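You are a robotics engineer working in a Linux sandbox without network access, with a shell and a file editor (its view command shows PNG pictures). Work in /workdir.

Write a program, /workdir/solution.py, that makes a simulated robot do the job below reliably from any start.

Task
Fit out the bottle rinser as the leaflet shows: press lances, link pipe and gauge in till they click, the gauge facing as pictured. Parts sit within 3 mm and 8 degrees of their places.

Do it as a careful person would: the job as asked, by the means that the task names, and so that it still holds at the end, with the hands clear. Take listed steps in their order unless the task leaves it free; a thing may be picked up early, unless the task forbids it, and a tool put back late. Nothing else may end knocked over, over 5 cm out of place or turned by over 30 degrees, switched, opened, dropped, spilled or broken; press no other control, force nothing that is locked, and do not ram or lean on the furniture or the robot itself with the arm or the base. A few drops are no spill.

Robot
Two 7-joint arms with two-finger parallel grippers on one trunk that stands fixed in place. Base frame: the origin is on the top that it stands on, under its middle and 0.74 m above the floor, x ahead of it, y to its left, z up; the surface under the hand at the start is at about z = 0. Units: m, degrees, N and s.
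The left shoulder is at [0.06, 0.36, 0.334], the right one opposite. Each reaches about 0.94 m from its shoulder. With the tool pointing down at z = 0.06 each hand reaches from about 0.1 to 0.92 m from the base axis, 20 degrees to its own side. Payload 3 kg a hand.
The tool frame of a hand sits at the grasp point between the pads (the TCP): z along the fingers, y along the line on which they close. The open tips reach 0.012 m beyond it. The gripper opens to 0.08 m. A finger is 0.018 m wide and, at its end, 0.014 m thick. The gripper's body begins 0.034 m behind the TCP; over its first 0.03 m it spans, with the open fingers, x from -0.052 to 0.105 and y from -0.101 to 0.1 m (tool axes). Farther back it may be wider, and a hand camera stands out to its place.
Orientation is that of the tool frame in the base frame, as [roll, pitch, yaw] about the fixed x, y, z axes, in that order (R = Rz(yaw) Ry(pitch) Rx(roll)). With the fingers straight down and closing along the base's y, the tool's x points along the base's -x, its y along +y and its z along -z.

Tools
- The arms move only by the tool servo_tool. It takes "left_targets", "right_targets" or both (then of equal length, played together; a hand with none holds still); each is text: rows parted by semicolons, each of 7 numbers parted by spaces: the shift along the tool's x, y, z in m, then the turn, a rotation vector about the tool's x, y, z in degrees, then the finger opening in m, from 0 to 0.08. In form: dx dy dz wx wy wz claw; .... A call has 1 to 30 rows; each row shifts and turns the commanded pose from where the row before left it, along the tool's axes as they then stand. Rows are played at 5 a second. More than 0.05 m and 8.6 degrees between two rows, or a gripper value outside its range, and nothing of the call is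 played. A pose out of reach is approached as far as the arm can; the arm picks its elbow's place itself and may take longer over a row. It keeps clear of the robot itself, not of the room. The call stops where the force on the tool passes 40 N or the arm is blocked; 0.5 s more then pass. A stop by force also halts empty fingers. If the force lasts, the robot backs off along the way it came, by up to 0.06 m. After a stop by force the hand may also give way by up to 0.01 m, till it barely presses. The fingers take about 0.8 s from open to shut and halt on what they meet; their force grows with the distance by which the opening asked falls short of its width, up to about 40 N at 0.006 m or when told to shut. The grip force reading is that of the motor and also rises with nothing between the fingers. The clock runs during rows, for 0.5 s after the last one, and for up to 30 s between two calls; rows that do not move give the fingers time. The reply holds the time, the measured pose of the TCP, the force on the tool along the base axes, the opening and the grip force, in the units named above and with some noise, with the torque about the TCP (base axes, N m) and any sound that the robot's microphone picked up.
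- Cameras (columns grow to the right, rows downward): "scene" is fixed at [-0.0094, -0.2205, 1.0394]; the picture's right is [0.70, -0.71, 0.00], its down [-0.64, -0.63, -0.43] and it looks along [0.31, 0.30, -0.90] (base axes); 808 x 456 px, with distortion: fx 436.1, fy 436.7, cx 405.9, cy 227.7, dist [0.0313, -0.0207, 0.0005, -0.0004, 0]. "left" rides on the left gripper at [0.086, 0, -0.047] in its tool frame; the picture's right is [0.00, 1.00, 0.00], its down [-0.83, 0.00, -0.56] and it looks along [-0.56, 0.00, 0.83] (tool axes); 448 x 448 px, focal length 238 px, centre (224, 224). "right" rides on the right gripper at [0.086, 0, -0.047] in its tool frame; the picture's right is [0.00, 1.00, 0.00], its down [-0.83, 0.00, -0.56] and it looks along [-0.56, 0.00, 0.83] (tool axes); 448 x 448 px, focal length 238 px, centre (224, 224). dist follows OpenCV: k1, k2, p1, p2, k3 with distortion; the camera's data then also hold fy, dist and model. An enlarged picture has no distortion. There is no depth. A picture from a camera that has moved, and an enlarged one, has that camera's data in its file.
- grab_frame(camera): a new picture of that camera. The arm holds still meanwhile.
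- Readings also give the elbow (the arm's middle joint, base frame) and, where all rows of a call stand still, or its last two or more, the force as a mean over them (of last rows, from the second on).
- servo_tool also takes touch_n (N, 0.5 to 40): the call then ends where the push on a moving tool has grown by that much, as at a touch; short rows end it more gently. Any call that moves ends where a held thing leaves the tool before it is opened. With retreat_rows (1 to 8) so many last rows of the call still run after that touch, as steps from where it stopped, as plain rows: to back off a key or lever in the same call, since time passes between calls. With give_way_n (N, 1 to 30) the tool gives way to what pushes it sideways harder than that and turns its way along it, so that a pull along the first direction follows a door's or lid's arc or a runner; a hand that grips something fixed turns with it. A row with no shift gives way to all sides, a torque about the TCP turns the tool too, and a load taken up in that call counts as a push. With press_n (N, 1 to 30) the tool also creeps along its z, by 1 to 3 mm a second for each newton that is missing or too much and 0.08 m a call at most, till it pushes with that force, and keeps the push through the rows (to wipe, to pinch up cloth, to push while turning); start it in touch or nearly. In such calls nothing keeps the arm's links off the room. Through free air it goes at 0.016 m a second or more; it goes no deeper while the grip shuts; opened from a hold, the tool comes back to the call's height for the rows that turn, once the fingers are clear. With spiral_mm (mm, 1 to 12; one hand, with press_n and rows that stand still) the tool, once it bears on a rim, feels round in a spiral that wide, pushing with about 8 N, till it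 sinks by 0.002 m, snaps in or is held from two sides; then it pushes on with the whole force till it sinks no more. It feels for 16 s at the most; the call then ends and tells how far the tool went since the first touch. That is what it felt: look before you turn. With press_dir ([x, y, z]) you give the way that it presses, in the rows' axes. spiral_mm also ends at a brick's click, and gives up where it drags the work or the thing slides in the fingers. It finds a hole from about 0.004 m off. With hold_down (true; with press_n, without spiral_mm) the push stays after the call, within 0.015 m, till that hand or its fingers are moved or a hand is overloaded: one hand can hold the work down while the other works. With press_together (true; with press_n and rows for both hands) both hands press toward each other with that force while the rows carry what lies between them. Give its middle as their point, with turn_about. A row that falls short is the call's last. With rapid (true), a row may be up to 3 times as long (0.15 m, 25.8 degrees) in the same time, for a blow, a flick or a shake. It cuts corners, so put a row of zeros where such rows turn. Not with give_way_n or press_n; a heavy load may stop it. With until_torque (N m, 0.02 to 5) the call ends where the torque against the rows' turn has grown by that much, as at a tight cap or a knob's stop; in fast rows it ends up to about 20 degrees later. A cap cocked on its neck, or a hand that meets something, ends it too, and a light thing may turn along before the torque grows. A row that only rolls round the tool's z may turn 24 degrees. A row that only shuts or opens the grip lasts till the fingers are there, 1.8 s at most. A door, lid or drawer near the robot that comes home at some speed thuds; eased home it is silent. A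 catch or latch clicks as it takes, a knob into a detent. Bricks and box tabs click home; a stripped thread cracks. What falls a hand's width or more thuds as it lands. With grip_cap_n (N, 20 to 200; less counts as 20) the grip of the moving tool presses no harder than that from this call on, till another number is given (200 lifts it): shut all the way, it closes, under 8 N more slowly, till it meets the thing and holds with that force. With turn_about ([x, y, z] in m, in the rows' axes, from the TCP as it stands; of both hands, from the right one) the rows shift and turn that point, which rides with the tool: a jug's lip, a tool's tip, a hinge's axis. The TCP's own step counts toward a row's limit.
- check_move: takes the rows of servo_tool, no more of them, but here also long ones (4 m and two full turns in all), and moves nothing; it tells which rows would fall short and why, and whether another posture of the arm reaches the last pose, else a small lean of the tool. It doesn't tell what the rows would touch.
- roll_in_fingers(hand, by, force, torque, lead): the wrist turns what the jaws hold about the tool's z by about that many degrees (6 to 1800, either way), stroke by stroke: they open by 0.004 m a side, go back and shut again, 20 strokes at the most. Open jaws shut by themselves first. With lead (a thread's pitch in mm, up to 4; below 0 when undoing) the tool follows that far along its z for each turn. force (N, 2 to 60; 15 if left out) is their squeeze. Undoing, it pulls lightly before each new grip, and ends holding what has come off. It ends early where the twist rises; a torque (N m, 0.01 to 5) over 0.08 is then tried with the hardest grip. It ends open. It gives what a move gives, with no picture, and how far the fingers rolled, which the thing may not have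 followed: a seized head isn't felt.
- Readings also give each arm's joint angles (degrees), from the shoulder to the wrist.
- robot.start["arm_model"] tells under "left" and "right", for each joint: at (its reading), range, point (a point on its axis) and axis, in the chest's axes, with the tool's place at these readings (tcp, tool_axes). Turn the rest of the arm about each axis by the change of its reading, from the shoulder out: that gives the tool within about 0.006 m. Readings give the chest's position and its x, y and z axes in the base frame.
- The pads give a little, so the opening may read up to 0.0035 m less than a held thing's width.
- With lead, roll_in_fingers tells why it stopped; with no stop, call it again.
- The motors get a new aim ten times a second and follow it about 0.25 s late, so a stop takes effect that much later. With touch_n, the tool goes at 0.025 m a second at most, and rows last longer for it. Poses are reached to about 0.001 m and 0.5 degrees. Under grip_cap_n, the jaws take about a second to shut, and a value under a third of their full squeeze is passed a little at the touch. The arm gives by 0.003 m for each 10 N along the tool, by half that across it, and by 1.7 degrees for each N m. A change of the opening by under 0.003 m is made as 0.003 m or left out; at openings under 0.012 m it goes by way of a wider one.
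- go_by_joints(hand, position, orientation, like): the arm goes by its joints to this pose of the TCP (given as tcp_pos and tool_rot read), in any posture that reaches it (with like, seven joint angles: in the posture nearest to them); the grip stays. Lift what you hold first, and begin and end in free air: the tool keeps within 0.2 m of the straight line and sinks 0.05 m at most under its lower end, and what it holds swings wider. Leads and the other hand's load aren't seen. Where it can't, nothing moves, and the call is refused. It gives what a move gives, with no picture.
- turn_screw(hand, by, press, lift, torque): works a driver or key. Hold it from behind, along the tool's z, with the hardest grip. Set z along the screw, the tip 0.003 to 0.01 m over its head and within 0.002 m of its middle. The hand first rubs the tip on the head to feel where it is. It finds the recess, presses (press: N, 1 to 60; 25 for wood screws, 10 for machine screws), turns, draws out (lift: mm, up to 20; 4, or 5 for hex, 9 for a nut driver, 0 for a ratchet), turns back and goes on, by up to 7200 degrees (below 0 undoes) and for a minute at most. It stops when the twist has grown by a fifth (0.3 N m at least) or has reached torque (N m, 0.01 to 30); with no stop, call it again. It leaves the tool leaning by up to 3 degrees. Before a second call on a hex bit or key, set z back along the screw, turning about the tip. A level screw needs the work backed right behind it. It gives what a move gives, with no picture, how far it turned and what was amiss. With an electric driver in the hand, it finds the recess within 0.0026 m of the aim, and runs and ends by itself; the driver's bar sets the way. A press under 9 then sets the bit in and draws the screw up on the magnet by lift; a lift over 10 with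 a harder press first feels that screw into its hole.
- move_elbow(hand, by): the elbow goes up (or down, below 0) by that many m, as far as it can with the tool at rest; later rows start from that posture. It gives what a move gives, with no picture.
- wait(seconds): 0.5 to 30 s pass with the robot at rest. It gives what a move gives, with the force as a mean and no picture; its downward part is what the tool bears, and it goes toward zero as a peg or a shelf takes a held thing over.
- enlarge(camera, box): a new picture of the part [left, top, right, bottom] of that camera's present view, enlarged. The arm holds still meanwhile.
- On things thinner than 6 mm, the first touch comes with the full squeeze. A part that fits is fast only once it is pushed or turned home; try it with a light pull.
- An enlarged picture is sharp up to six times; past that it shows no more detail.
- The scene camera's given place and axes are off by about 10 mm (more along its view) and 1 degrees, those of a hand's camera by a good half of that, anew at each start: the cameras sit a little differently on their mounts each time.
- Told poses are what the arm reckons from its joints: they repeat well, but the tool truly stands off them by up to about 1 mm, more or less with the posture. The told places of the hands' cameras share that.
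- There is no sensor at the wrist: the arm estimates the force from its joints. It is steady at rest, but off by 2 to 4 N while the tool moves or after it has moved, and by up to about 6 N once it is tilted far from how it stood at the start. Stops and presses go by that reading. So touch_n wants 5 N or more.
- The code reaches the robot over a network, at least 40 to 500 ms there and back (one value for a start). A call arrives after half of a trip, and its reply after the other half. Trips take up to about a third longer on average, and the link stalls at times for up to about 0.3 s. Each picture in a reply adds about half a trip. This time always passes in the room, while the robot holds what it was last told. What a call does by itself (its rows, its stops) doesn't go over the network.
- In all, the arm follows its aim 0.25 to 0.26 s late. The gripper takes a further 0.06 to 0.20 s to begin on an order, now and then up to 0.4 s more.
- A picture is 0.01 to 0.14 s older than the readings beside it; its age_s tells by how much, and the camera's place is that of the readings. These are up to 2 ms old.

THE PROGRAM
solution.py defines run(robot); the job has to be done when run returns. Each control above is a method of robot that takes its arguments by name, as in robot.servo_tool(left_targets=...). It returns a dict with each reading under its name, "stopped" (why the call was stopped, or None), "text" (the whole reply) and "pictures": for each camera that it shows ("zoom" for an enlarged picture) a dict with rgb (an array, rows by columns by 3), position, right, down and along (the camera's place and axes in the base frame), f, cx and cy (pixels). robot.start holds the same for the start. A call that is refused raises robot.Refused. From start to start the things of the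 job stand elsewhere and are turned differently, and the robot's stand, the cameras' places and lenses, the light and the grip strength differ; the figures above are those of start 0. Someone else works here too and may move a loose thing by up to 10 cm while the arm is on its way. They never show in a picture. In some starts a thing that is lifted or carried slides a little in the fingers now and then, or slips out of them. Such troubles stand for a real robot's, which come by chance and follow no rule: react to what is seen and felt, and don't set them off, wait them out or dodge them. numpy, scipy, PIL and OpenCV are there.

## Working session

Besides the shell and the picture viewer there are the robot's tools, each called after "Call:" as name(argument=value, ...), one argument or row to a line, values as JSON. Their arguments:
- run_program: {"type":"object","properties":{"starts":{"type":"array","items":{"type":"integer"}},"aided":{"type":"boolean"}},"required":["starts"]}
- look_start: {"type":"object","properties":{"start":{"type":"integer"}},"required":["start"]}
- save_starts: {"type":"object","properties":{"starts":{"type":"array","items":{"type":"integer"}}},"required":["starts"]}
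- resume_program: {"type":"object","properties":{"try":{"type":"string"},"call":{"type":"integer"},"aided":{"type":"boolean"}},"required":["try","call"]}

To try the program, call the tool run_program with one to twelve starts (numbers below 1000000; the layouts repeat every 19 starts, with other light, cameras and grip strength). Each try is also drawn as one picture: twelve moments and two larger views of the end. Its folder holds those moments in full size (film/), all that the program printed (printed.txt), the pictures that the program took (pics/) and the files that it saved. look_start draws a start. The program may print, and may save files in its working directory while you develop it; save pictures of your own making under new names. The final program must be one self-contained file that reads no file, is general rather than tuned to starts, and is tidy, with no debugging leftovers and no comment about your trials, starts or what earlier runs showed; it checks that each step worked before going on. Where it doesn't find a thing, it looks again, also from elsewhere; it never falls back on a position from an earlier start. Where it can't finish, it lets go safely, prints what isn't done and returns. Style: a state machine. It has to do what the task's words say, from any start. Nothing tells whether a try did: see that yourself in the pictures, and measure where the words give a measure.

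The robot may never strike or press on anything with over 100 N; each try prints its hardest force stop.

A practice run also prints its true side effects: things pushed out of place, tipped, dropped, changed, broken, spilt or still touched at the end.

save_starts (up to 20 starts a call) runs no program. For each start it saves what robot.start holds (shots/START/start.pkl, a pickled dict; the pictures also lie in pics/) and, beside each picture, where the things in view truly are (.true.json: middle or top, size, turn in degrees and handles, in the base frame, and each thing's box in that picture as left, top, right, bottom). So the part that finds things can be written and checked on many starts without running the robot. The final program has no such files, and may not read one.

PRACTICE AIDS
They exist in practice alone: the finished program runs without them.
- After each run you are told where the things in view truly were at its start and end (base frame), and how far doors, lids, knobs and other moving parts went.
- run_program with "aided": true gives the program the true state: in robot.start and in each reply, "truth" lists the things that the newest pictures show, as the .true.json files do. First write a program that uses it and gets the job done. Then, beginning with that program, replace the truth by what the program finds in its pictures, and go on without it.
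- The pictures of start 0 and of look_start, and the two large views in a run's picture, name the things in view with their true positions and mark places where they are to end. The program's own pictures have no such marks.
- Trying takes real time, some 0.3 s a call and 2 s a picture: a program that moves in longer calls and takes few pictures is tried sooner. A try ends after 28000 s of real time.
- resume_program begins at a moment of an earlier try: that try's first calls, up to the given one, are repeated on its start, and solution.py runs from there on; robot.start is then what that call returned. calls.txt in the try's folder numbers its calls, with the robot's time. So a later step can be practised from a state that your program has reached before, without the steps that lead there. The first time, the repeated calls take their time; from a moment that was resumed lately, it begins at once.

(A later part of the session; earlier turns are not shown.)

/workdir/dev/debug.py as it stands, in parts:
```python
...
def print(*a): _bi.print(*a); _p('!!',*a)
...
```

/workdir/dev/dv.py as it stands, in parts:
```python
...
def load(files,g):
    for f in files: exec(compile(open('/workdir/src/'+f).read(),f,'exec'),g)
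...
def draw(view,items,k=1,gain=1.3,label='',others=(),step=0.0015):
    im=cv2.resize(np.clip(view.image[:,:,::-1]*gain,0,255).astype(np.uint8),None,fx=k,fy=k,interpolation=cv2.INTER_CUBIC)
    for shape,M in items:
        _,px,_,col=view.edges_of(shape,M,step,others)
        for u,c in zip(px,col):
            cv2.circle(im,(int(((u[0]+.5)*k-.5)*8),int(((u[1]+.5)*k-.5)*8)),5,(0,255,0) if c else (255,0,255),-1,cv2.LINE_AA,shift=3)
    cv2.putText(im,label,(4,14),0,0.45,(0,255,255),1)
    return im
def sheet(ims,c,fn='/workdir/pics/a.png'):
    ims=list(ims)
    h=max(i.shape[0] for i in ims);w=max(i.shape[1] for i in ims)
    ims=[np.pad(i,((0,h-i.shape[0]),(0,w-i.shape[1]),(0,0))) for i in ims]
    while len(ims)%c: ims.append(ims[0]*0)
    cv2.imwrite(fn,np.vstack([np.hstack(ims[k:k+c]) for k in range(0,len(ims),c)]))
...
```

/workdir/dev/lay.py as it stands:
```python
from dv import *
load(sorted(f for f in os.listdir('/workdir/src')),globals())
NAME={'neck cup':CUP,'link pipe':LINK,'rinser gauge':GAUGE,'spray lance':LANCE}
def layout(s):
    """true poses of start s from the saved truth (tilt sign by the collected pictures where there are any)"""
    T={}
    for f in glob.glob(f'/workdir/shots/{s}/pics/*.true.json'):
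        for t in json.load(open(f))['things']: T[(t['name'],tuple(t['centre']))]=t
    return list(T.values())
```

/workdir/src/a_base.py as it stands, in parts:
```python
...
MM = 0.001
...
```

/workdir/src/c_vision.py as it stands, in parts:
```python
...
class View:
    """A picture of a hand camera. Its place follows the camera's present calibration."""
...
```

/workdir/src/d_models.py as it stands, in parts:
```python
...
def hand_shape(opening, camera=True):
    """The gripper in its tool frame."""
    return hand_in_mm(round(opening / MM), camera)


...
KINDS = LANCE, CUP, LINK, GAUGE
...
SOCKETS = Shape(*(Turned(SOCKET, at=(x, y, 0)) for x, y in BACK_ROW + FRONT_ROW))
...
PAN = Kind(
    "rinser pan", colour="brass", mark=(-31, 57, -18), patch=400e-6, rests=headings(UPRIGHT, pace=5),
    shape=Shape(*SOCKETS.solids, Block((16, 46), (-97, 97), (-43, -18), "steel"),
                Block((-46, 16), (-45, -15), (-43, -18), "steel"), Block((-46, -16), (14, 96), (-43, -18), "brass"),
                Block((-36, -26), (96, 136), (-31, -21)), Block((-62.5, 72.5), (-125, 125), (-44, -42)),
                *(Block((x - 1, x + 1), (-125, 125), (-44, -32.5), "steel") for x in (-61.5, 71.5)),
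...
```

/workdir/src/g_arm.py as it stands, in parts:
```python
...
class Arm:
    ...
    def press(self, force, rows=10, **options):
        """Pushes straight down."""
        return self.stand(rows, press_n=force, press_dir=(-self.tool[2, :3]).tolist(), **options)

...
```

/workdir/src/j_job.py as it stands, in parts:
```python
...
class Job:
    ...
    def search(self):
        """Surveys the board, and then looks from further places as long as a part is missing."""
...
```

View /workdir/runs/009_start6/film.png

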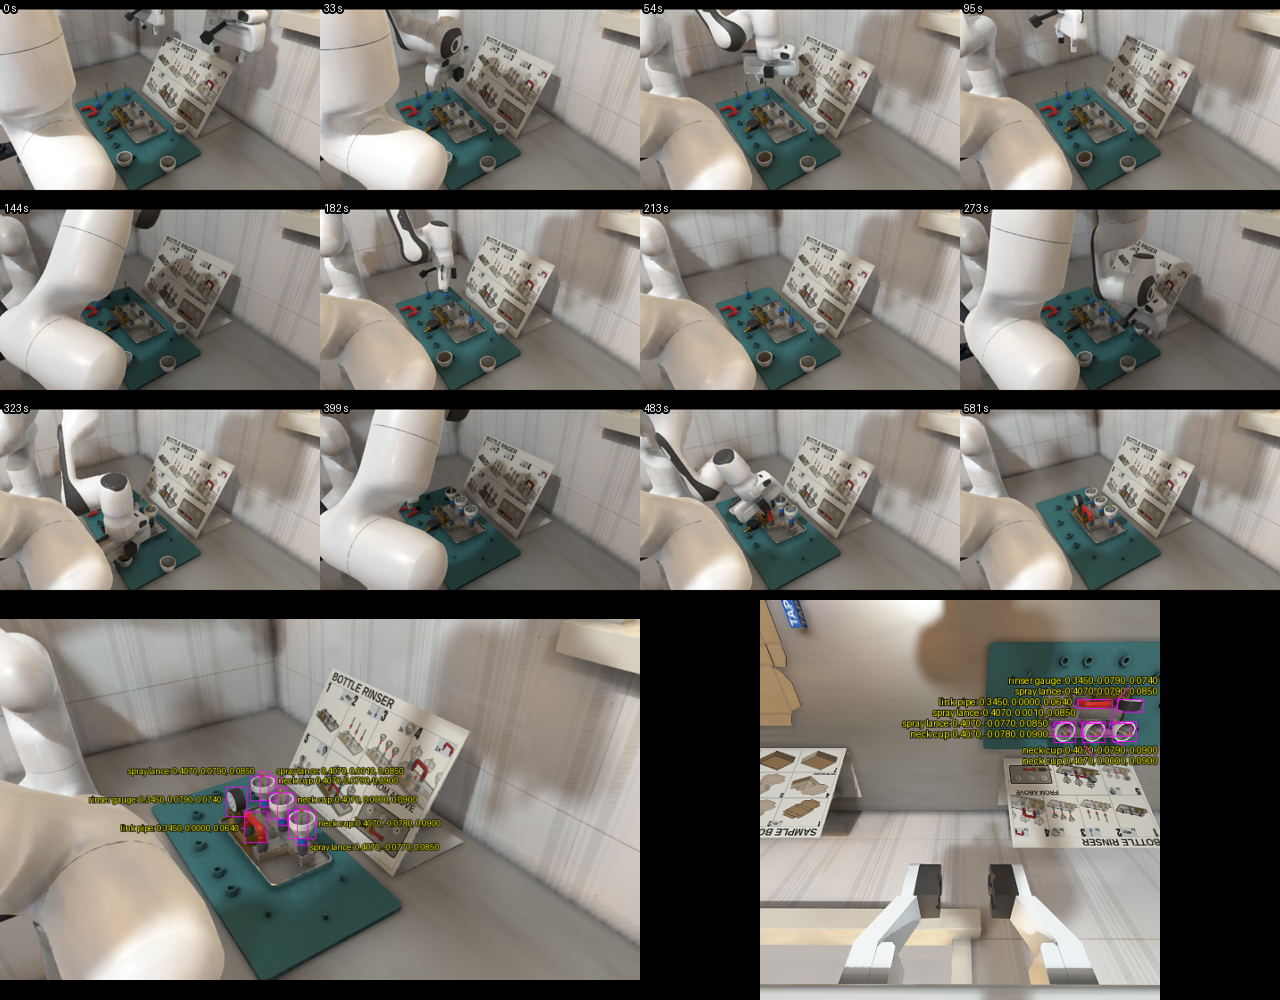

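```bash
cd /workdir/runs/009_start6; cut -c1-210 trace.txt
```

```text
>> WITHDRAW step None right clock 0.0 call 0
>> FIND_PAN step None right clock 6.1 call 2
     recognise rinser pan v[1] 0.77 [379.25   8.77  25.86] 
>> CALIBRATE step None right clock 9.3 call 5
     locate_sockets sockets v[2] 0.77 moved [-0.41 -0.15 -6.45] [ 0.15 -0.31 -0.06] 
     locate_sockets sockets v[3] 0.85 moved [ 0.01  0.01 -1.64] [ 0.04 -0.07  0.03] 
     locate_sockets sockets v[4] 0.84 moved [-1.76 -2.2  -0.16] [-0.01 -0.02  0.04] 
     locate_sockets sockets v[5] 0.85 moved [ 0.32 -0.24 -0.11] [ 0.01 -0.03  0.01] 
     locate_sockets sockets v[6] 0.82 moved [ 0.08 -0.07 -0.05] [ 0.08  0.03 -0.08] 
     call 17 right joints tcp [ 330.1 -348.5  620.7] F [ 0.5  0.  -0.6] w 79.9  
     locate_sockets sockets v[7] 0.81 moved [-5.03 -2.95 -2.05] [ 0.25 -0.14  0.49] 
     locate_sockets sockets v[8] 0.86 moved [-0.57 -0.26  0.15] [-0.18  0.19  0.02] 
     locate_sockets sockets v[9] 0.85 moved [-0.17  0.31  0.11] [ 0.12  0.18 -0.04] 
     locate_sockets sockets v[10] 0.87 moved [-0.09  0.73 -0.16] [ 0.13 -0.06 -0.02] 
     locate_sockets sockets v[11] 0.86 moved [-0.02  0.31  0.2 ] [-0.08  0.22 -0.  ] 
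>> CHOOSE step None left clock 61.5 call 27
>> SEARCH step 0 left clock 61.5 call 27
     recognise lance v[12, 13] 0.67 [286.35 174.82  60.22] err [ 0.3 -0.2  1.2] tilt 0.5/0
     recognise lance v[12, 13] 0.69 [356.39 229.83  60.14] err [ 0.4 -0.2  1.1] tilt 0.9/0
     recognise lance v[12, 13] 0.67 [426.33 174.36  60.85] err [ 0.3 -0.6  1.8] tilt 0.8/0
     recognise neck cup v[12, 13] 0.88 [ 241.38 -182.48   30.75] err [0.4 0.5 0.7] tilt 1.2/0
     recognise neck cup v[12, 13] 0.86 [ 486.72 -160.11   30.91] err [ 0.7 -0.1  0.9] tilt 2.3/0
     recognise neck cup v[12, 13] 0.82 [ 345.59 -278.49   29.58] err [ 0.6 -0.5 -0.4] tilt 0.7/0
     recognise neck cup v[12, 13] 0.64 [290.19  24.93  10.38] err [ 49.2 207.9 -19.6] tilt 3.7/0
     recognise neck cup v[12, 13] 0.58 [556.55 130.8   33.78] err [ 70.6 290.8   3.8] tilt 14.2/0
     recognise neck cup v[12, 13] 0.33 [94.25 29.76  1.32] err [-146.8  212.8  -28.7] tilt 41.5/0
     recognise link pipe v[12, 13] 0.74 [244.9  169.72  19.38] err [-1.1 -1.3  0.4] tilt 92.0/95
     recognise gauge v[12, 13] 0.69 [277.42  16.74  23.32] err [ 1.4 -0.3  2.3] tilt 88.6/90
     recognise gauge v[12, 13] 0.53 [547.33  46.42  77.31] err [271.3  29.4  56.3] tilt 3.8/90
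     recognise lance v[14, 24] 0.83 [356.05 231.01  58.58] err [ 0.   1.  -0.4] tilt 0.1/0
     recognise lance v[15, 25] 0.87 [285.94 175.93  58.29] err [-0.1  0.9 -0.7] tilt 0.1/0
     recognise lance v[16, 26] 0.86 [426.28 175.78  59.08] err [0.3 0.8 0.1] tilt 0.1/0
     recognise neck cup v[17, 27] 0.94 [ 241.35 -182.94   29.8 ] err [ 0.4  0.1 -0.2] tilt 0.2/0
     recognise neck cup v[18, 28] 0.93 [ 486.44 -159.61   29.99] err [ 0.4  0.4 -0. ] tilt 0.1/0
     recognise neck cup v[19, 29] 0.92 [ 345.44 -278.09   29.59] err [ 0.4 -0.1 -0.4] tilt 0.1/0
     recognise neck cup v[20, 30] 0.54 [290.71  24.8   10.3 ] err [ 49.7 207.8 -19.7] tilt 5.4/0
     recognise link pipe v[21, 31] 0.86 [244.32 170.26  18.11] err [-1.7 -0.7 -0.9] tilt 94.7/95
     recognise gauge v[22, 32] 0.83 [276.61  17.28  20.11] err [ 0.6  0.3 -0.9] tilt 89.8/90
     recognise gauge v[23, 33] 0.36 [548.85  51.87  83.86] err [272.8  34.9  62.9] tilt 6.1/90
   cpu 46
>> APPROACH step 0 left clock 95.2 call 53
     call 55 left joints tcp [329.7 349.  620. ] F [ 0.8 -1.1 -0.3] w 79.9  
   pick right lance 0 w 0.008 at [285.88 175.92  79.29] lean 0
>> PICK_UP step 0 right clock 135.5 call 57
     refit lance v[34] 0.80 moved [ 0.3  -0.78  0.97] [ 0.08  0.18 -0.  ] err [0.2 0.1 0.3] tilt 0.2/0
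     call 62 right {'touch_n': 8} tcp [286.7 175.3  79.1] F [ 1.5 -1.7 -1.1] w 30.2  
     call 64 right {'grip_cap_n': 200} tcp [286.5 175.2  80.2] F [ 2.  -1.7 -1.4] w 7.9  
>> CARRY step 0 right clock 148.3 call 65
     locate_in_hand lance v[35] 0.83 moved [ 0.25  0.08 -0.45] [-0.08  0.49  0.  ] err [ 0.4 -0.6  1.1] tilt 0.5/0
>> ALIGN step 0 right clock 151.5 call 67
     locate_in_hand lance v[37] 0.84 moved [-0.45 -0.05  0.52] [ 0.1   0.51 -0.01] err [ 1.  -1.7  0.7] tilt 0.5/1
     refit sockets v[36] 0.81 moved [ 0.1  -0.39 -0.26] [-0.   -0.   -0.03] 
>> INSERT step 0 right clock 154.0 call 70
     call 71 right {'touch_n': 7} tcp [407.2 -77.  107.5] F [1.2 0.1 2.7] w 7.9 stopped in row 9 (right hand): the force on the tool changed by as much as was asked; the commanded pose now lies on the row's lin
>> PRESS step 0 right clock 156.5 call 71
     call 72 right {'press_n': 22, 'press_dir': [0.02, -0.0, 1.0]} tcp [407.8 -76.2 107. ] F [-0.6 -2.9 21.3] w 7.9  
     call 73 right {'press_n': 30, 'press_dir': [0.02, -0.0, 1.0]} tcp [407.5 -76.9 106. ] F [-3.7 -6.4 30.9] w 7.9  snap
>> RELEASE step 0 right clock 161.9 call 73
     refit lance v[38] 0.83 moved [ 0.04 -0.25 -0.06] [0.18 0.27 0.  ] err [ 0.3 -0.1  0.6] tilt 0.3/0
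>> CHOOSE step 0 right clock 165.6 call 76
>> APPROACH step 1 right clock 165.6 call 76
   pick left lance 0 w 0.008 at [426.22 175.78  80.08] lean 0
>> PICK_UP step 1 left clock 175.9 call 79
     refit lance v[39] 0.86 moved [-0.02 -0.64  0.23] [-0.17 -0.11 -0.  ] err [0.1 0.3 0.3] tilt 0.2/0
     call 82 left {'touch_n': 8} tcp [426.6 175.4  81.2] F [ 2.4 -1.4  0.5] w 30.0  
     call 86 left {'grip_cap_n': 200} tcp [426.4 174.6  80.2] F [ 1.2 -0.1  1.2] w 7.9  
>> CARRY step 1 left clock 188.7 call 87
     locate_in_hand lance v[40] 0.91 moved [-0.25 -0.07 -0.4 ] [ 0.11  0.89 -0.01] err [ 0.3 -0.2  0.3] tilt 0.9/0
>> ALIGN step 1 left clock 191.4 call 89
     locate_in_hand lance v[42] 0.89 moved [-0.36  0.07  0.36] [-0.09  0.44  0.01] err [ 0.2 -0.9 -0.1] tilt 0.8/1
     refit sockets v[41] 0.83 moved [-0.08 -0.08 -0.31] [-0.1   0.01 -0.  ] 
>> INSERT step 1 left clock 196.6 call 94
     call 95 left {'touch_n': 7} tcp [406.2   1.3 107.4] F [ 1.1 -4.   0. ] w 7.9 stopped in row 9 (left hand): the force on the tool changed by as much as was asked; the commanded pose now lies on the row's li
>> PRESS step 1 left clock 199.0 call 95
     call 96 left {'press_n': 22, 'press_dir': [0.02, -0.0, 1.0]} tcp [407.4   0.1 106.9] F [-1.5 -0.5 21. ] w 7.9  
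     call 97 left {'press_n': 30, 'press_dir': [0.02, -0.01, 1.0]} tcp [407.6  -0.6 105.9] F [-3.6  0.8 29.4] w 7.9  snap
>> RELEASE step 1 left clock 204.5 call 97
     refit lance v[43] 0.85 moved [ 0.01 -0.12  0.25] [0.04 0.25 0.  ] err [0.2 0.1 0.9] tilt 0.2/0
>> CHOOSE step 1 left clock 207.8 call 100
>> APPROACH step 2 left clock 207.8 call 100
   pick right lance 0 w 0.008 at [355.99 231.01  79.58] lean 0
>> PICK_UP step 2 right clock 218.7 call 103
     refit lance v[44] 0.85 moved [ 0.76 -0.3   1.  ] [ 0.35 -0.22 -0.  ] err [0.6 0.5 0.6] tilt 0.4/0
     call 108 right {'touch_n': 8} tcp [356.6 230.8  79.9] F [1.1 0.  0.3] w 30.0  
     call 112 right {'grip_cap_n': 200} tcp [356.3 229.7  80.4] F [ 1.1  0.  -1. ] w 7.9  
>> CARRY step 2 right clock 234.1 call 113
     locate_in_hand lance v[45] 0.89 moved [ 0.31  0.02 -0.1 ] [ 0.02  0.59 -0.01] err [0.5 0.3 0.7] tilt 0.6/0
>> ALIGN step 2 right clock 236.8 call 115
     locate_in_hand lance v[47] 0.85 moved [0.03 0.05 0.08] [-0.05  0.14  0.  ] err [0.7 0.6 0.7] tilt 0.5/0
     refit sockets v[46] 0.87 moved [ 0.22  0.01 -0.06] [-0.03  0.17  0.06] 
>> INSERT step 2 right clock 241.8 call 120
     call 121 right {'touch_n': 7} tcp [407.2  77.4 107.8] F [ 0.1 -0.9  1.5] w 7.9 stopped in row 9 (right hand): the force on the tool changed by as much as was asked; the commanded pose now lies on the row's
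>> PRESS step 2 right clock 244.3 call 121
     call 122 right {'press_n': 22, 'press_dir': [0.02, -0.0, 1.0]} tcp [407.2  78.2 106.4] F [-2.7 -5.6 21.3] w 7.9  snap
>> RELEASE step 2 right clock 247.0 call 122
     refit lance v[48] 0.83 moved [ 0.21  0.24 -0.17] [ 0.01  0.12 -0.  ] err [0.4 0.5 0.5] tilt 0.1/0
>> CHOOSE step 2 right clock 250.5 call 125
>> APPROACH step 3 right clock 250.5 call 125
   pick right neck cup 0 w 0.05 at [ 486.44 -159.61   47.99] lean 0
>> PICK_UP step 3 right clock 265.1 call 129
     refit neck cup v[49] 0.94 moved [-0.19 -0.25  0.37] [-0.08  0.1   0.  ] err [0.3 0.2 0.4] tilt 0.1/0
     call 134 right {'touch_n': 8} tcp [ 485.7 -159.7   49. ] F [ 2.3 -0.5 -0.3] w 66.0  
     call 138 right {'grip_cap_n': 20} tcp [ 485.6 -159.8   48.5] F [ 1.3  0.1 -0.5] w 48.7  
>> CARRY step 3 right clock 281.3 call 139
     locate_in_hand neck cup v[50] 0.88 moved [ 0.06 -0.03  0.29] [ 0.06  0.06 -0.  ] err [ 0.1 -0.4  0.1] tilt 0.1/0
>> ALIGN step 3 right clock 285.0 call 141
     locate_in_hand neck cup v[52] 0.86 moved [ 0.03  0.   -0.01] [-0.01  0.04  0.  ] err [-0.2  0.5  0.2] tilt 0.2/0
     refit sockets v[51] 0.79 moved [-0.04  0.05 -0.13] [ 0.03 -0.   -0.01] 
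>> INSERT step 3 right clock 285.0 call 143
     call 144 right {'touch_n': 7} tcp [407.4 -77.9 108.6] F [ 0.6 -0.9 -1. ] w 48.7 stopped in row 21 (right hand): the force on the tool changed by as much as was asked; the commanded pose now lies on the row
>> RELEASE step 3 right clock 291.1 call 144
     refit neck cup v[53] 0.89 moved [0.26 0.09 0.53] [-0.04  0.22 -0.  ] err [-0.6  0.4  0.2] tilt 0.2/0
>> CHOOSE step 3 right clock 293.9 call 147
>> APPROACH step 4 right clock 293.9 call 147
   pick left neck cup 0 w 0.05 at [ 241.35 -182.94   47.8 ] lean 0
>> PICK_UP step 4 left clock 316.0 call 155
     refit neck cup v[54] 0.95 moved [-0.23  0.11  0.33] [ 0.1   0.06 -0.  ] err [0.1 0.1 0.1] tilt 0.1/0
     call 159 left {'touch_n': 8} tcp [ 241.  -183.4   48.5] F [-0.7 -1.9  1.1] w 66.0  
     call 163 left {'grip_cap_n': 20} tcp [ 241.3 -182.4   48.4] F [-0.1 -1.2  0.3] w 48.0  
>> CARRY step 4 left clock 330.8 call 164
     locate_in_hand neck cup v[55] 0.86 moved [ 0.13  0.02 -0.11] [ 0.08  0.12 -0.01] err [-0.1  0.6  0.3] tilt 0.1/0
>> ALIGN step 4 left clock 335.2 call 166
     locate_in_hand neck cup v[57] 0.89 moved [ 0.03  0.   -0.01] [ 0.03 -0.01 -0.  ] err [-0.5  0.2  0.1] tilt 0.1/0
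     refit sockets v[56] 0.80 moved [-0.03  0.16  0.02] [-0.03  0.03 -0.02] 
>> INSERT step 4 left clock 340.4 call 171
     call 172 left {'touch_n': 7} tcp [407.   -0.3 108.4] F [ 0.5 -1.9 -0.2] w 48.0 stopped in row 20 (left hand): the force on the tool changed by as much as was asked; the commanded pose now lies on the row's
>> RELEASE step 4 left clock 345.2 call 172
     refit neck cup v[58] 0.91 moved [ 0.5  -0.56  0.75] [ 0.02  0.2  -0.  ] err [ 0.6 -0.3  0.4] tilt 0.2/0
>> CHOOSE step 4 left clock 348.1 call 175
>> APPROACH step 5 left clock 348.1 call 175
   pick left neck cup 0 w 0.05 at [ 345.44 -278.09   47.59] lean 0
>> PICK_UP step 5 left clock 354.4 call 177
     refit neck cup v[59] 0.96 moved [-0.22  0.21  0.38] [ 0.03  0.08 -0.  ] err [ 0.2  0.1 -0. ] tilt 0.1/0
     call 182 left {'touch_n': 8} tcp [ 345.  -278.7   47.5] F [ 1.8 -1.2  0.4] w 66.0  
     call 186 left {'grip_cap_n': 20} tcp [ 346.  -277.9   48.4] F [ 1.8 -1.5  0.4] w 49.4  
>> CARRY step 5 left clock 370.4 call 187
     locate_in_hand neck cup v[60] 0.81 moved [ 0.1  -0.08 -0.32] [0.23 0.14 0.01] err [-0.  -0.3 -0. ] tilt 0.3/0
>> ALIGN step 5 left clock 375.4 call 189
     locate_in_hand neck cup v[62] 0.87 moved [-0.06  0.01  0.01] [ 0.03 -0.02  0.  ] err [-0.2  0.5  0.4] tilt 0.2/0
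     refit sockets v[61] 0.82 moved [0.35 0.22 0.05] [-0.04 -0.01 -0.02] 
>> INSERT step 5 left clock 379.2 call 193
     call 194 left {'touch_n': 7} tcp [407.3  78.7 108.4] F [ 1.9 -1.8  1.4] w 49.4 stopped in row 21 (left hand): the force on the tool changed by as much as was asked; the commanded pose now lies on the row's
>> RELEASE step 5 left clock 384.2 call 194
     refit neck cup v[63] 0.92 moved [-0.38  0.62  0.55] [-0.03  0.24 -0.  ] err [-0.3 -0.1  0.2] tilt 0.2/0
>> CHOOSE step 5 left clock 387.1 call 197
>> APPROACH step 6 left clock 387.1 call 197
   pick right link pipe 9 w 0.07 at [225.62 167.5   25.19] lean 5
>> PICK_UP step 6 right clock 399.2 call 200
     refit link pipe v[64] 0.90 moved [ 0.29 -0.22  0.57] [-0.22  0.04 -0.1 ] err [-1.4 -1.  -0.3] tilt 94.8/95
     call 205 right {'touch_n': 8} tcp [226.1 167.5  25.9] F [ 1.5  0.9 -0.1] w 79.7  
     call 206 right {'grip_cap_n': 200} tcp [226.2 167.5  25.9] F [ 1.6  1.  -0.2] w 68.6  
>> CARRY step 6 right clock 411.0 call 207
     locate_in_hand link pipe v[65] 0.86 moved [-0.41  0.03  0.21] [-0.19 -0.13 -0.  ] err [-0.7 -0.8  0.3] tilt 94.7/95
>> PRESENT step 6 right clock 411.0 call 208
     call 211 left joints tcp [309.5  74.7 249.6] F [-2.1 -2.   0.9] w 23.5  
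>> TAKE_OVER step 6 right clock 427.9 call 212
     locate_in_hand link pipe v[66] 0.82 moved [ 0.2  -0.05 -0.12] [0.15 0.26 0.29] err [-0.2 -1.2 -1.4] tilt 49.9/50
     refit link pipe v[67] 0.86 moved [-0.61 -0.4   0.09] [ 0.13  0.28 -0.25] err [-0.7 -1.6 -1.3] tilt 50.0/50
     call 216 left {'touch_n': 8} tcp [290.1  28.7 225.4] F [-2.3 -3.4  1.9] w 23.5  
     call 220 left {'grip_cap_n': 200} tcp [289.6  28.1 224.6] F [-1.1 -2.8  1.9] w 12.5  
     call 224 right joints tcp [ 329.8 -349.   620. ] F [ 1.5 -0.9 -0.6] w 79.7  
>> CARRY step 6 left clock 451.9 call 224
     locate_in_hand link pipe v[68] 0.76 moved [-0.09  0.08 -0.51] [ 0.24  0.16 -0.14] err [-0.4 -0.7 -1.1] tilt 49.8/50
>> ALIGN step 6 left clock 457.1 call 226
     locate_in_hand link pipe v[70] 0.79 moved [-0.25 -0.17  0.41] [ 0.61 -0.27  0.21] err [ 0.6 -0.1 -2.3] tilt 0.7/0
     refit sockets v[69] 0.85 moved [-0.11  0.36  0.28] [-0.03 -0.08  0.13] 
>> INSERT step 6 left clock 462.4 call 231
     call 232 left {'touch_n': 7} tcp [342.8  -0.7  98. ] F [ 0.7 -2.4  2.2] w 12.5 stopped in row 5 (left hand): the force on the tool changed by as much as was asked; the commanded pose now lies on the row's 
     call 233 left {'press_n': 12, 'press_dir': [-0.0, -0.44, 0.9], 'spiral_mm': 5} tcp [343.7   0.6  85. ] F [ 2.9 -4.4 11.2] w 12.5  
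      clock: 482.8
left_tcp_pos: [0.3437, 0.0006, 0.085]
left_tool_rot: [154.2, -0.7, 89.9]
left_wrist_force: [2.9, -4.4, 11.2]
left_mean force: [0.76, -1.74, 8.4]
left_wrist_torque: [0.21, 0.33, 0.04]
left_gripper_width: 0.0125
left_grasp_force: 43.8
left_joint angles: [-61.5, -28.6, 122.6, 152.5, -4.9, 
>> PRESS step 6 left clock 482.8 call 233
     call 234 left {'press_n': 22, 'press_dir': [-0.01, -0.44, 0.9]} tcp [343.7   0.4  83.7] F [ 1.  -4.  23.4] w 12.5  snap
>> RELEASE step 6 left clock 485.6 call 234
     refit link pipe v[71] 0.85 moved [ 0.35 -0.63 -1.08] [-1.1   1.34 -0.23] err [ 0.6 -0.2 -3. ] tilt 1.7/0
>> CHOOSE step 6 left clock 488.8 call 237
>> APPROACH step 7 left clock 488.8 call 237
     call 239 left joints tcp [329.6 349.1 620.1] F [ 1.1 -1.2 -0.2] w 24.5  
   pick right gauge 208 w 0.0143 at [259.8    7.39  24.93] lean 0
>> PICK_UP step 7 right clock 503.2 call 241
     refit gauge v[72] 0.74 moved [-0.04  0.34  1.26] [-0.02  0.31 -0.35] err [-0.4  0.5  0.3] tilt 90.0/90
     call 245 right {'touch_n': 8} tcp [260.1   7.7  26.7] F [ 1.6 -2.3 -0.2] w 23.5  
     call 249 right {'grip_cap_n': 200} tcp [259.7   6.6  25.6] F [-0.1 -1.2 -0.3] w 14.9  
>> CARRY step 7 right clock 517.0 call 250
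     locate_in_hand gauge v[73] 0.78 moved [-0.24 -0.06 -0.38] [ 0.33  0.32 -0.67] err [-0.1 -0.1  0.6] tilt 90.6/90
>> PRESENT step 7 right clock 517.0 call 251
     call 254 left joints tcp [400.1  78.5 273.2] F [-0.9 -1.5  1.8] w 31.4  
>> TAKE_OVER step 7 right clock 531.0 call 255
     locate_in_hand gauge v[74] 0.80 moved [ 0.81 -0.01 -0.17] [-0.12 -0.05 -0.22] err [-0.2 -0.9 -0.1] tilt 45.1/45
     refit gauge v[75] 0.85 moved [1.28 1.94 1.44] [ 0.01  0.35 -0.14] err [1.2 1.1 1.4] tilt 45.1/45
     call 261 left {'touch_n': 8} tcp [401.3  39.7 235.3] F [-0.3 -2.6  2.4] w 31.4  
     call 265 left {'grip_cap_n': 200} tcp [401.3  40.9 235.3] F [-1.9 -2.3  3. ] w 21.4  
     call 269 right joints tcp [ 330.1 -349.7  620. ] F [ 0.5  1.2 -0.2] w 22.8  
>> CARRY step 7 left clock 557.6 call 269
     locate_in_hand gauge v[76] 0.77 moved [-0.21  0.04  0.92] [-0.01 -0.53  0.29] err [1.3 0.5 0.6] tilt 45.0/45
>> ALIGN step 7 left clock 562.1 call 271
     locate_in_hand gauge v[78] 0.80 moved [-0.4   0.09  0.48] [-0.09  0.47  0.2 ] err [0.4 1.2 0.3] tilt 0.6/1
     refit sockets v[77] 0.84 moved [0.09 0.68 0.32] [-0.03 -0.1  -0.08] 
>> INSERT step 7 left clock 566.1 call 275
     call 276 left {'touch_n': 7} tcp [345.5  79.7 108.9] F [-0.4 -0.3  2.4] w 21.4 stopped in row 9 (left hand): the force on the tool changed by as much as was asked; the commanded pose now lies on the row's 
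>> PRESS step 7 left clock 568.5 call 276
     call 277 left {'press_n': 22, 'press_dir': [0.01, -0.01, 1.0]} tcp [345.2  79.6 107.2] F [-4.5  3.6 21.3] w 21.4  snap
>> RELEASE step 7 left clock 571.2 call 277
     refit gauge v[79] 0.83 moved [0.83 1.21 0.98] [-0.81 -0.76  0.64] err [0.7 0.7 1.6] tilt 1.1/0
>> CHOOSE step 7 left clock 574.9 call 280
>> INSPECT step None left clock 574.9 call 280
     call 282 left joints tcp [329.9 349.  619.9] F [ 0.8 -1.6 -0.1] w 31.4  
!! The rinser is fitted out.
end clock 580.7 calls 282 cpu 95.593385913
```

```bash
cd /workdir/dev && cat > vw.py <<'E'
from dv import *
load(sorted(f for f in os.listdir('/workdir/src')),globals())
SH={k.name:k.shape for k in KINDS+(PAN,)}; SH['sockets']=SOCKETS
def getlog(run):
    r=sorted(glob.glob(f'/workdir/runs/*{run}'))[-1]; return pickle.load(open(r+'/log.pkl','rb'))
def view(e):
    p=dict(e['pic']); p['rgb']=cv2.imdecode(p['rgb'],1)
    return View(p,e['tool'],e['mount'],[(hand_shape(e['w'],False),e['tool'],MM),(hand_shape(e['ow']),e['other'],MM)])
if __name__=='__main__':
    D=getlog(sys.argv[1]); ims=[]
    for n in sys.argv[2:]:
        raw=n.endswith('r'); e=D['log'][int(n.rstrip('r'))]
        ims.append(draw(view(e),[] if raw else [(SH[f[1]],f[2]) for f in e['fits']],label=n+' '+' '.join('%s %.2f'%(f[1],f[3]) for f in e['fits']),gain=1.1))
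    sheet(ims,min(3,len(ims)))
E
python vw.py 009_start6 73 74 75r 76 78 79r 68 70 69
```

```text
(no output)
```

View /workdir/pics/a.png

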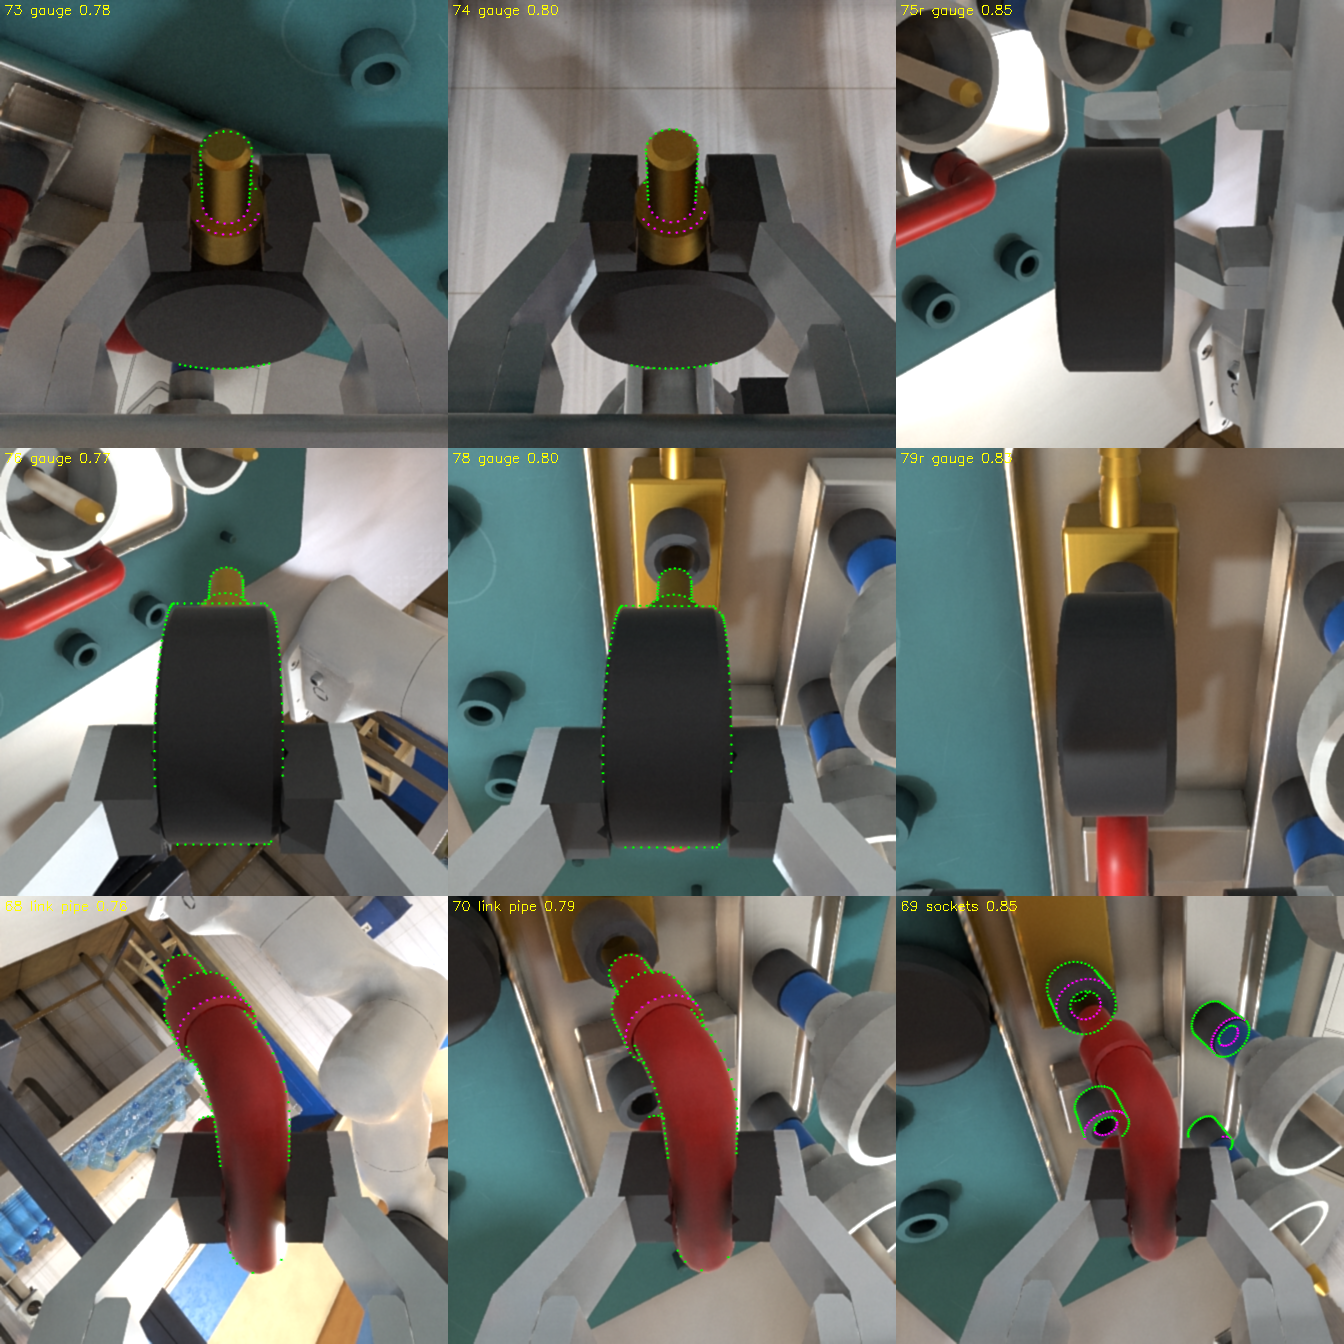

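```bash
cd /workdir/runs/009_start6; ls film; python - <<'E'
import cv2,glob
f=sorted(glob.glob('film/*')); im=cv2.imread(f[-1]); print(f[-1],im.shape)
h,w=im.shape[:2]; cv2.imwrite('/workdir/pics/a.png',cv2.resize(im[int(h*.35):int(h*.8),int(w*.25):int(w*.6)],None,fx=4,fy=4,interpolation=cv2.INTER_CUBIC))
E
```

```text
00_0s.png
01_33s.png
02_54s.png
03_95s.png
04_144s.png
05_182s.png
06_213s.png
07_273s.png
08_323s.png
09_399s.png
10_483s.png
11_581s.png
film/11_581s.png (400, 640, 3)
```

View /workdir/pics/a.png

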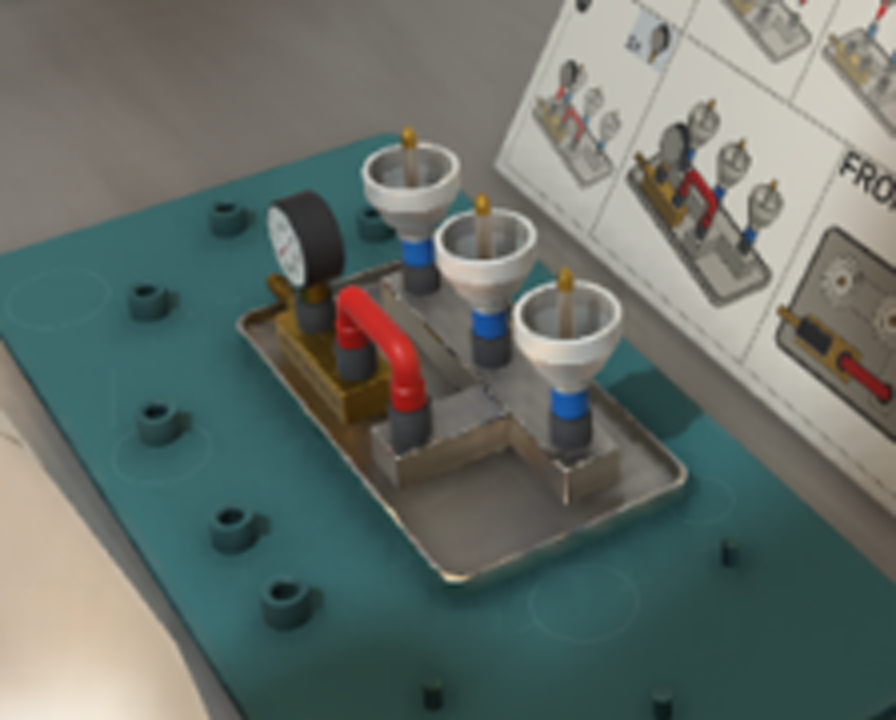

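```bash
cd /workdir/dev; cat > lf.py <<'E'
from lay import *
a=cv2.imread('/workdir/runs/003_start6/pics/009_zoom.png')[100:260,210:370][::-1,::-1]; b=cv2.imread('/workdir/runs/003_start6/pics/011_zoom.png')[10:170,50:210][::-1,::-1]
top=np.hstack([cv2.resize(cv2.convertScaleAbs(x,alpha=1.8),(650,650),interpolation=cv2.INTER_CUBIC) for x in(a,b)])
ims=[]
for s in range(19):
    best=None
    for cam in('scene','left','right'):
        j=json.load(open(f'/workdir/shots/{s}/pics/000_{cam}.true.json')); t=[t for t in j['things'] if t['name']=='rinser leaflet']
        if t and cam=='scene': b=t[0]['box']; best=cv2.imread(f'/workdir/shots/{s}/pics/000_{cam}.png')[max(0,b[1]):b[3],b[0]:b[2]]
    if best is not None: ims.append(cv2.resize(best,(186,220),interpolation=cv2.INTER_CUBIC))
sheet(ims,7); low=cv2.imread('/workdir/pics/a.png')[:,:1300]
cv2.imwrite('/workdir/pics/a.png',np.vstack([top,low]))
E
python lf.py
```

```text
(no output)
```

View /workdir/pics/a.png

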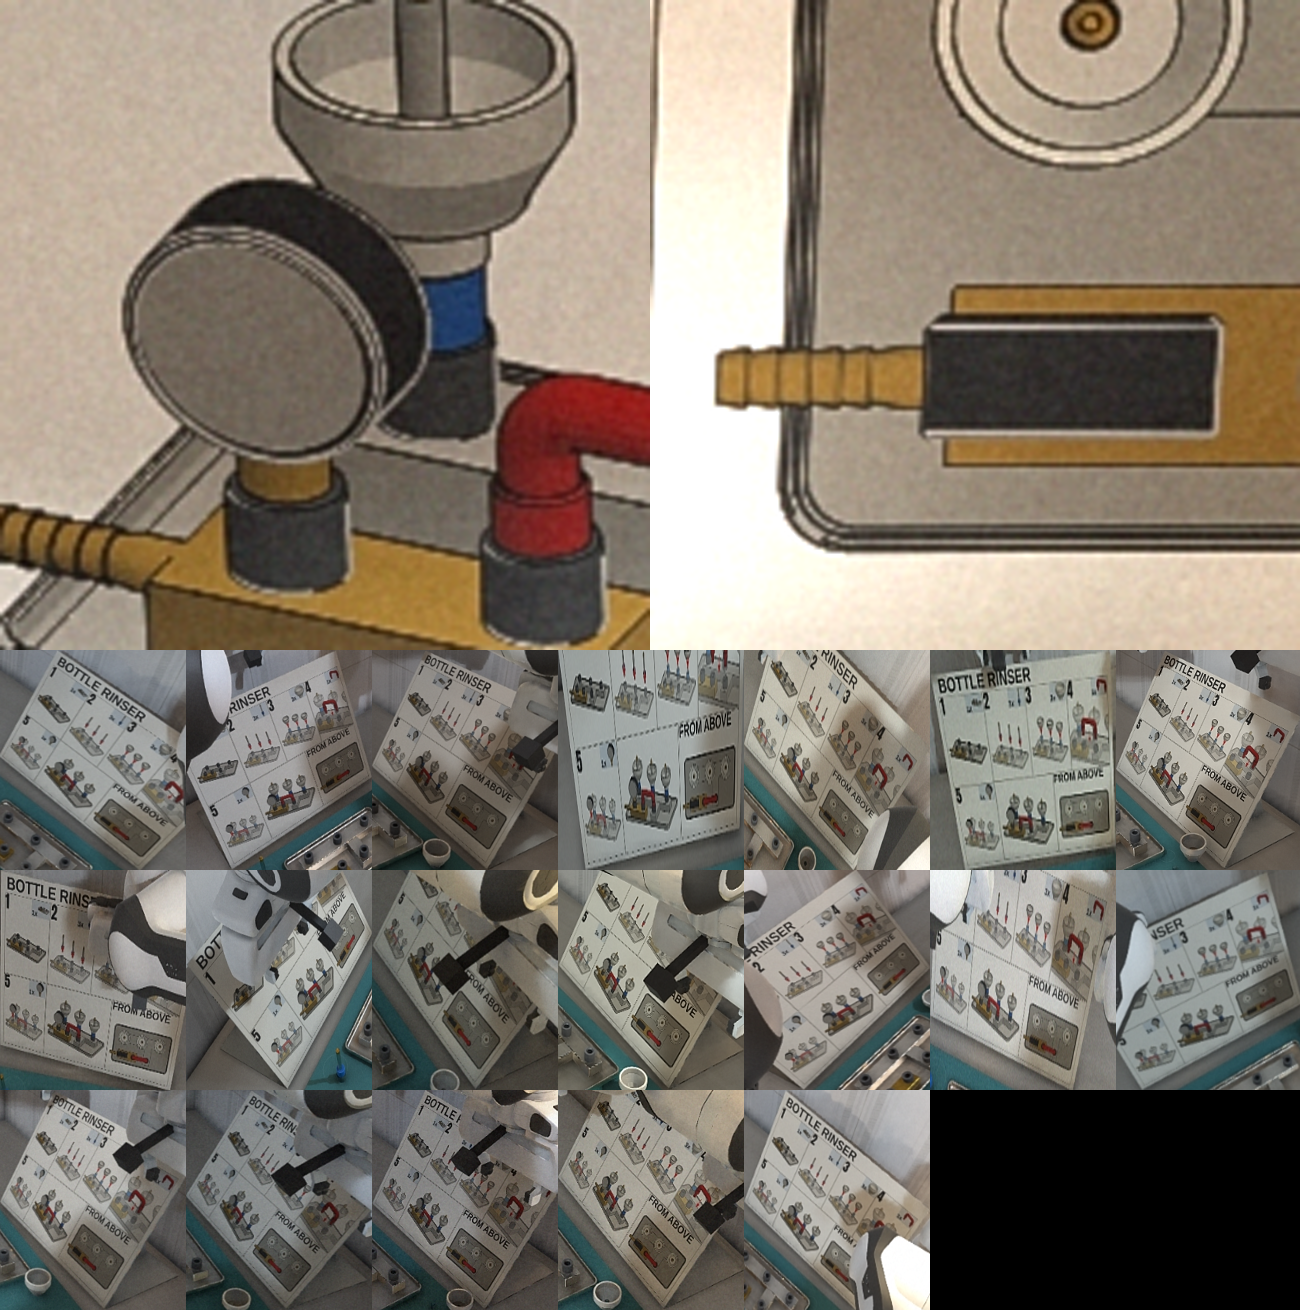

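```bash
cd /workdir; cat > dev/sm.py <<'E'
import sys,glob,re
for r in sorted(glob.glob(f'/workdir/runs/{sys.argv[1]}*'),key=lambda r:int(r.split('start')[-1])):
    try: T=open(r+'/trace.txt').read().splitlines()
    except Exception: continue
    st='';out=[];mins={};press=[]
    for l in T:
        if l.startswith('>>'): st=l.split()[1]+l.split()[3]
        if l.startswith('>> SET_DOWN') or l.startswith('>> SEARCH') and 'step 0' not in l: out.append(' '.join(l.split()[1:5]))
        if l.startswith('!!'): out.append(st+' '+l[3:110]+' @'+call)
        m=re.search(r'call (\d+)',l)
        if m: call=m[1]
        if 'spiral_mm' in l: out.append(st+' spiral')
        if 'snap' in l or 'click' in l: press.append(st[-1]+':'+(re.search(r"_n': (\d+)",l) or [0,'?'])[1]+'x'*(l.count('snap')-1))
        if 'thud' in l: out.append(st+' thud')
        m=re.match(r'\s+(refit|locate_in_hand|locate_sockets) (\D+) v\[[\d, ]+\] ([\d.]+)',l)
        if m: k=st.rstrip('0123456789None')[:4].lower()+'/'+m[2][:2]; mins[k]=min(mins.get(k,9),float(m[3]))
    print(r.split('/')[-1],T[-1][:32],'| snaps',' '.join(press),'| low',' '.join(f'{k}={v:.2f}' for k,v in mins.items() if v<0.72))
    for o in out:
        if 'fitted out' not in o: print('     ',o)
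E
```

```text
(no output)
```

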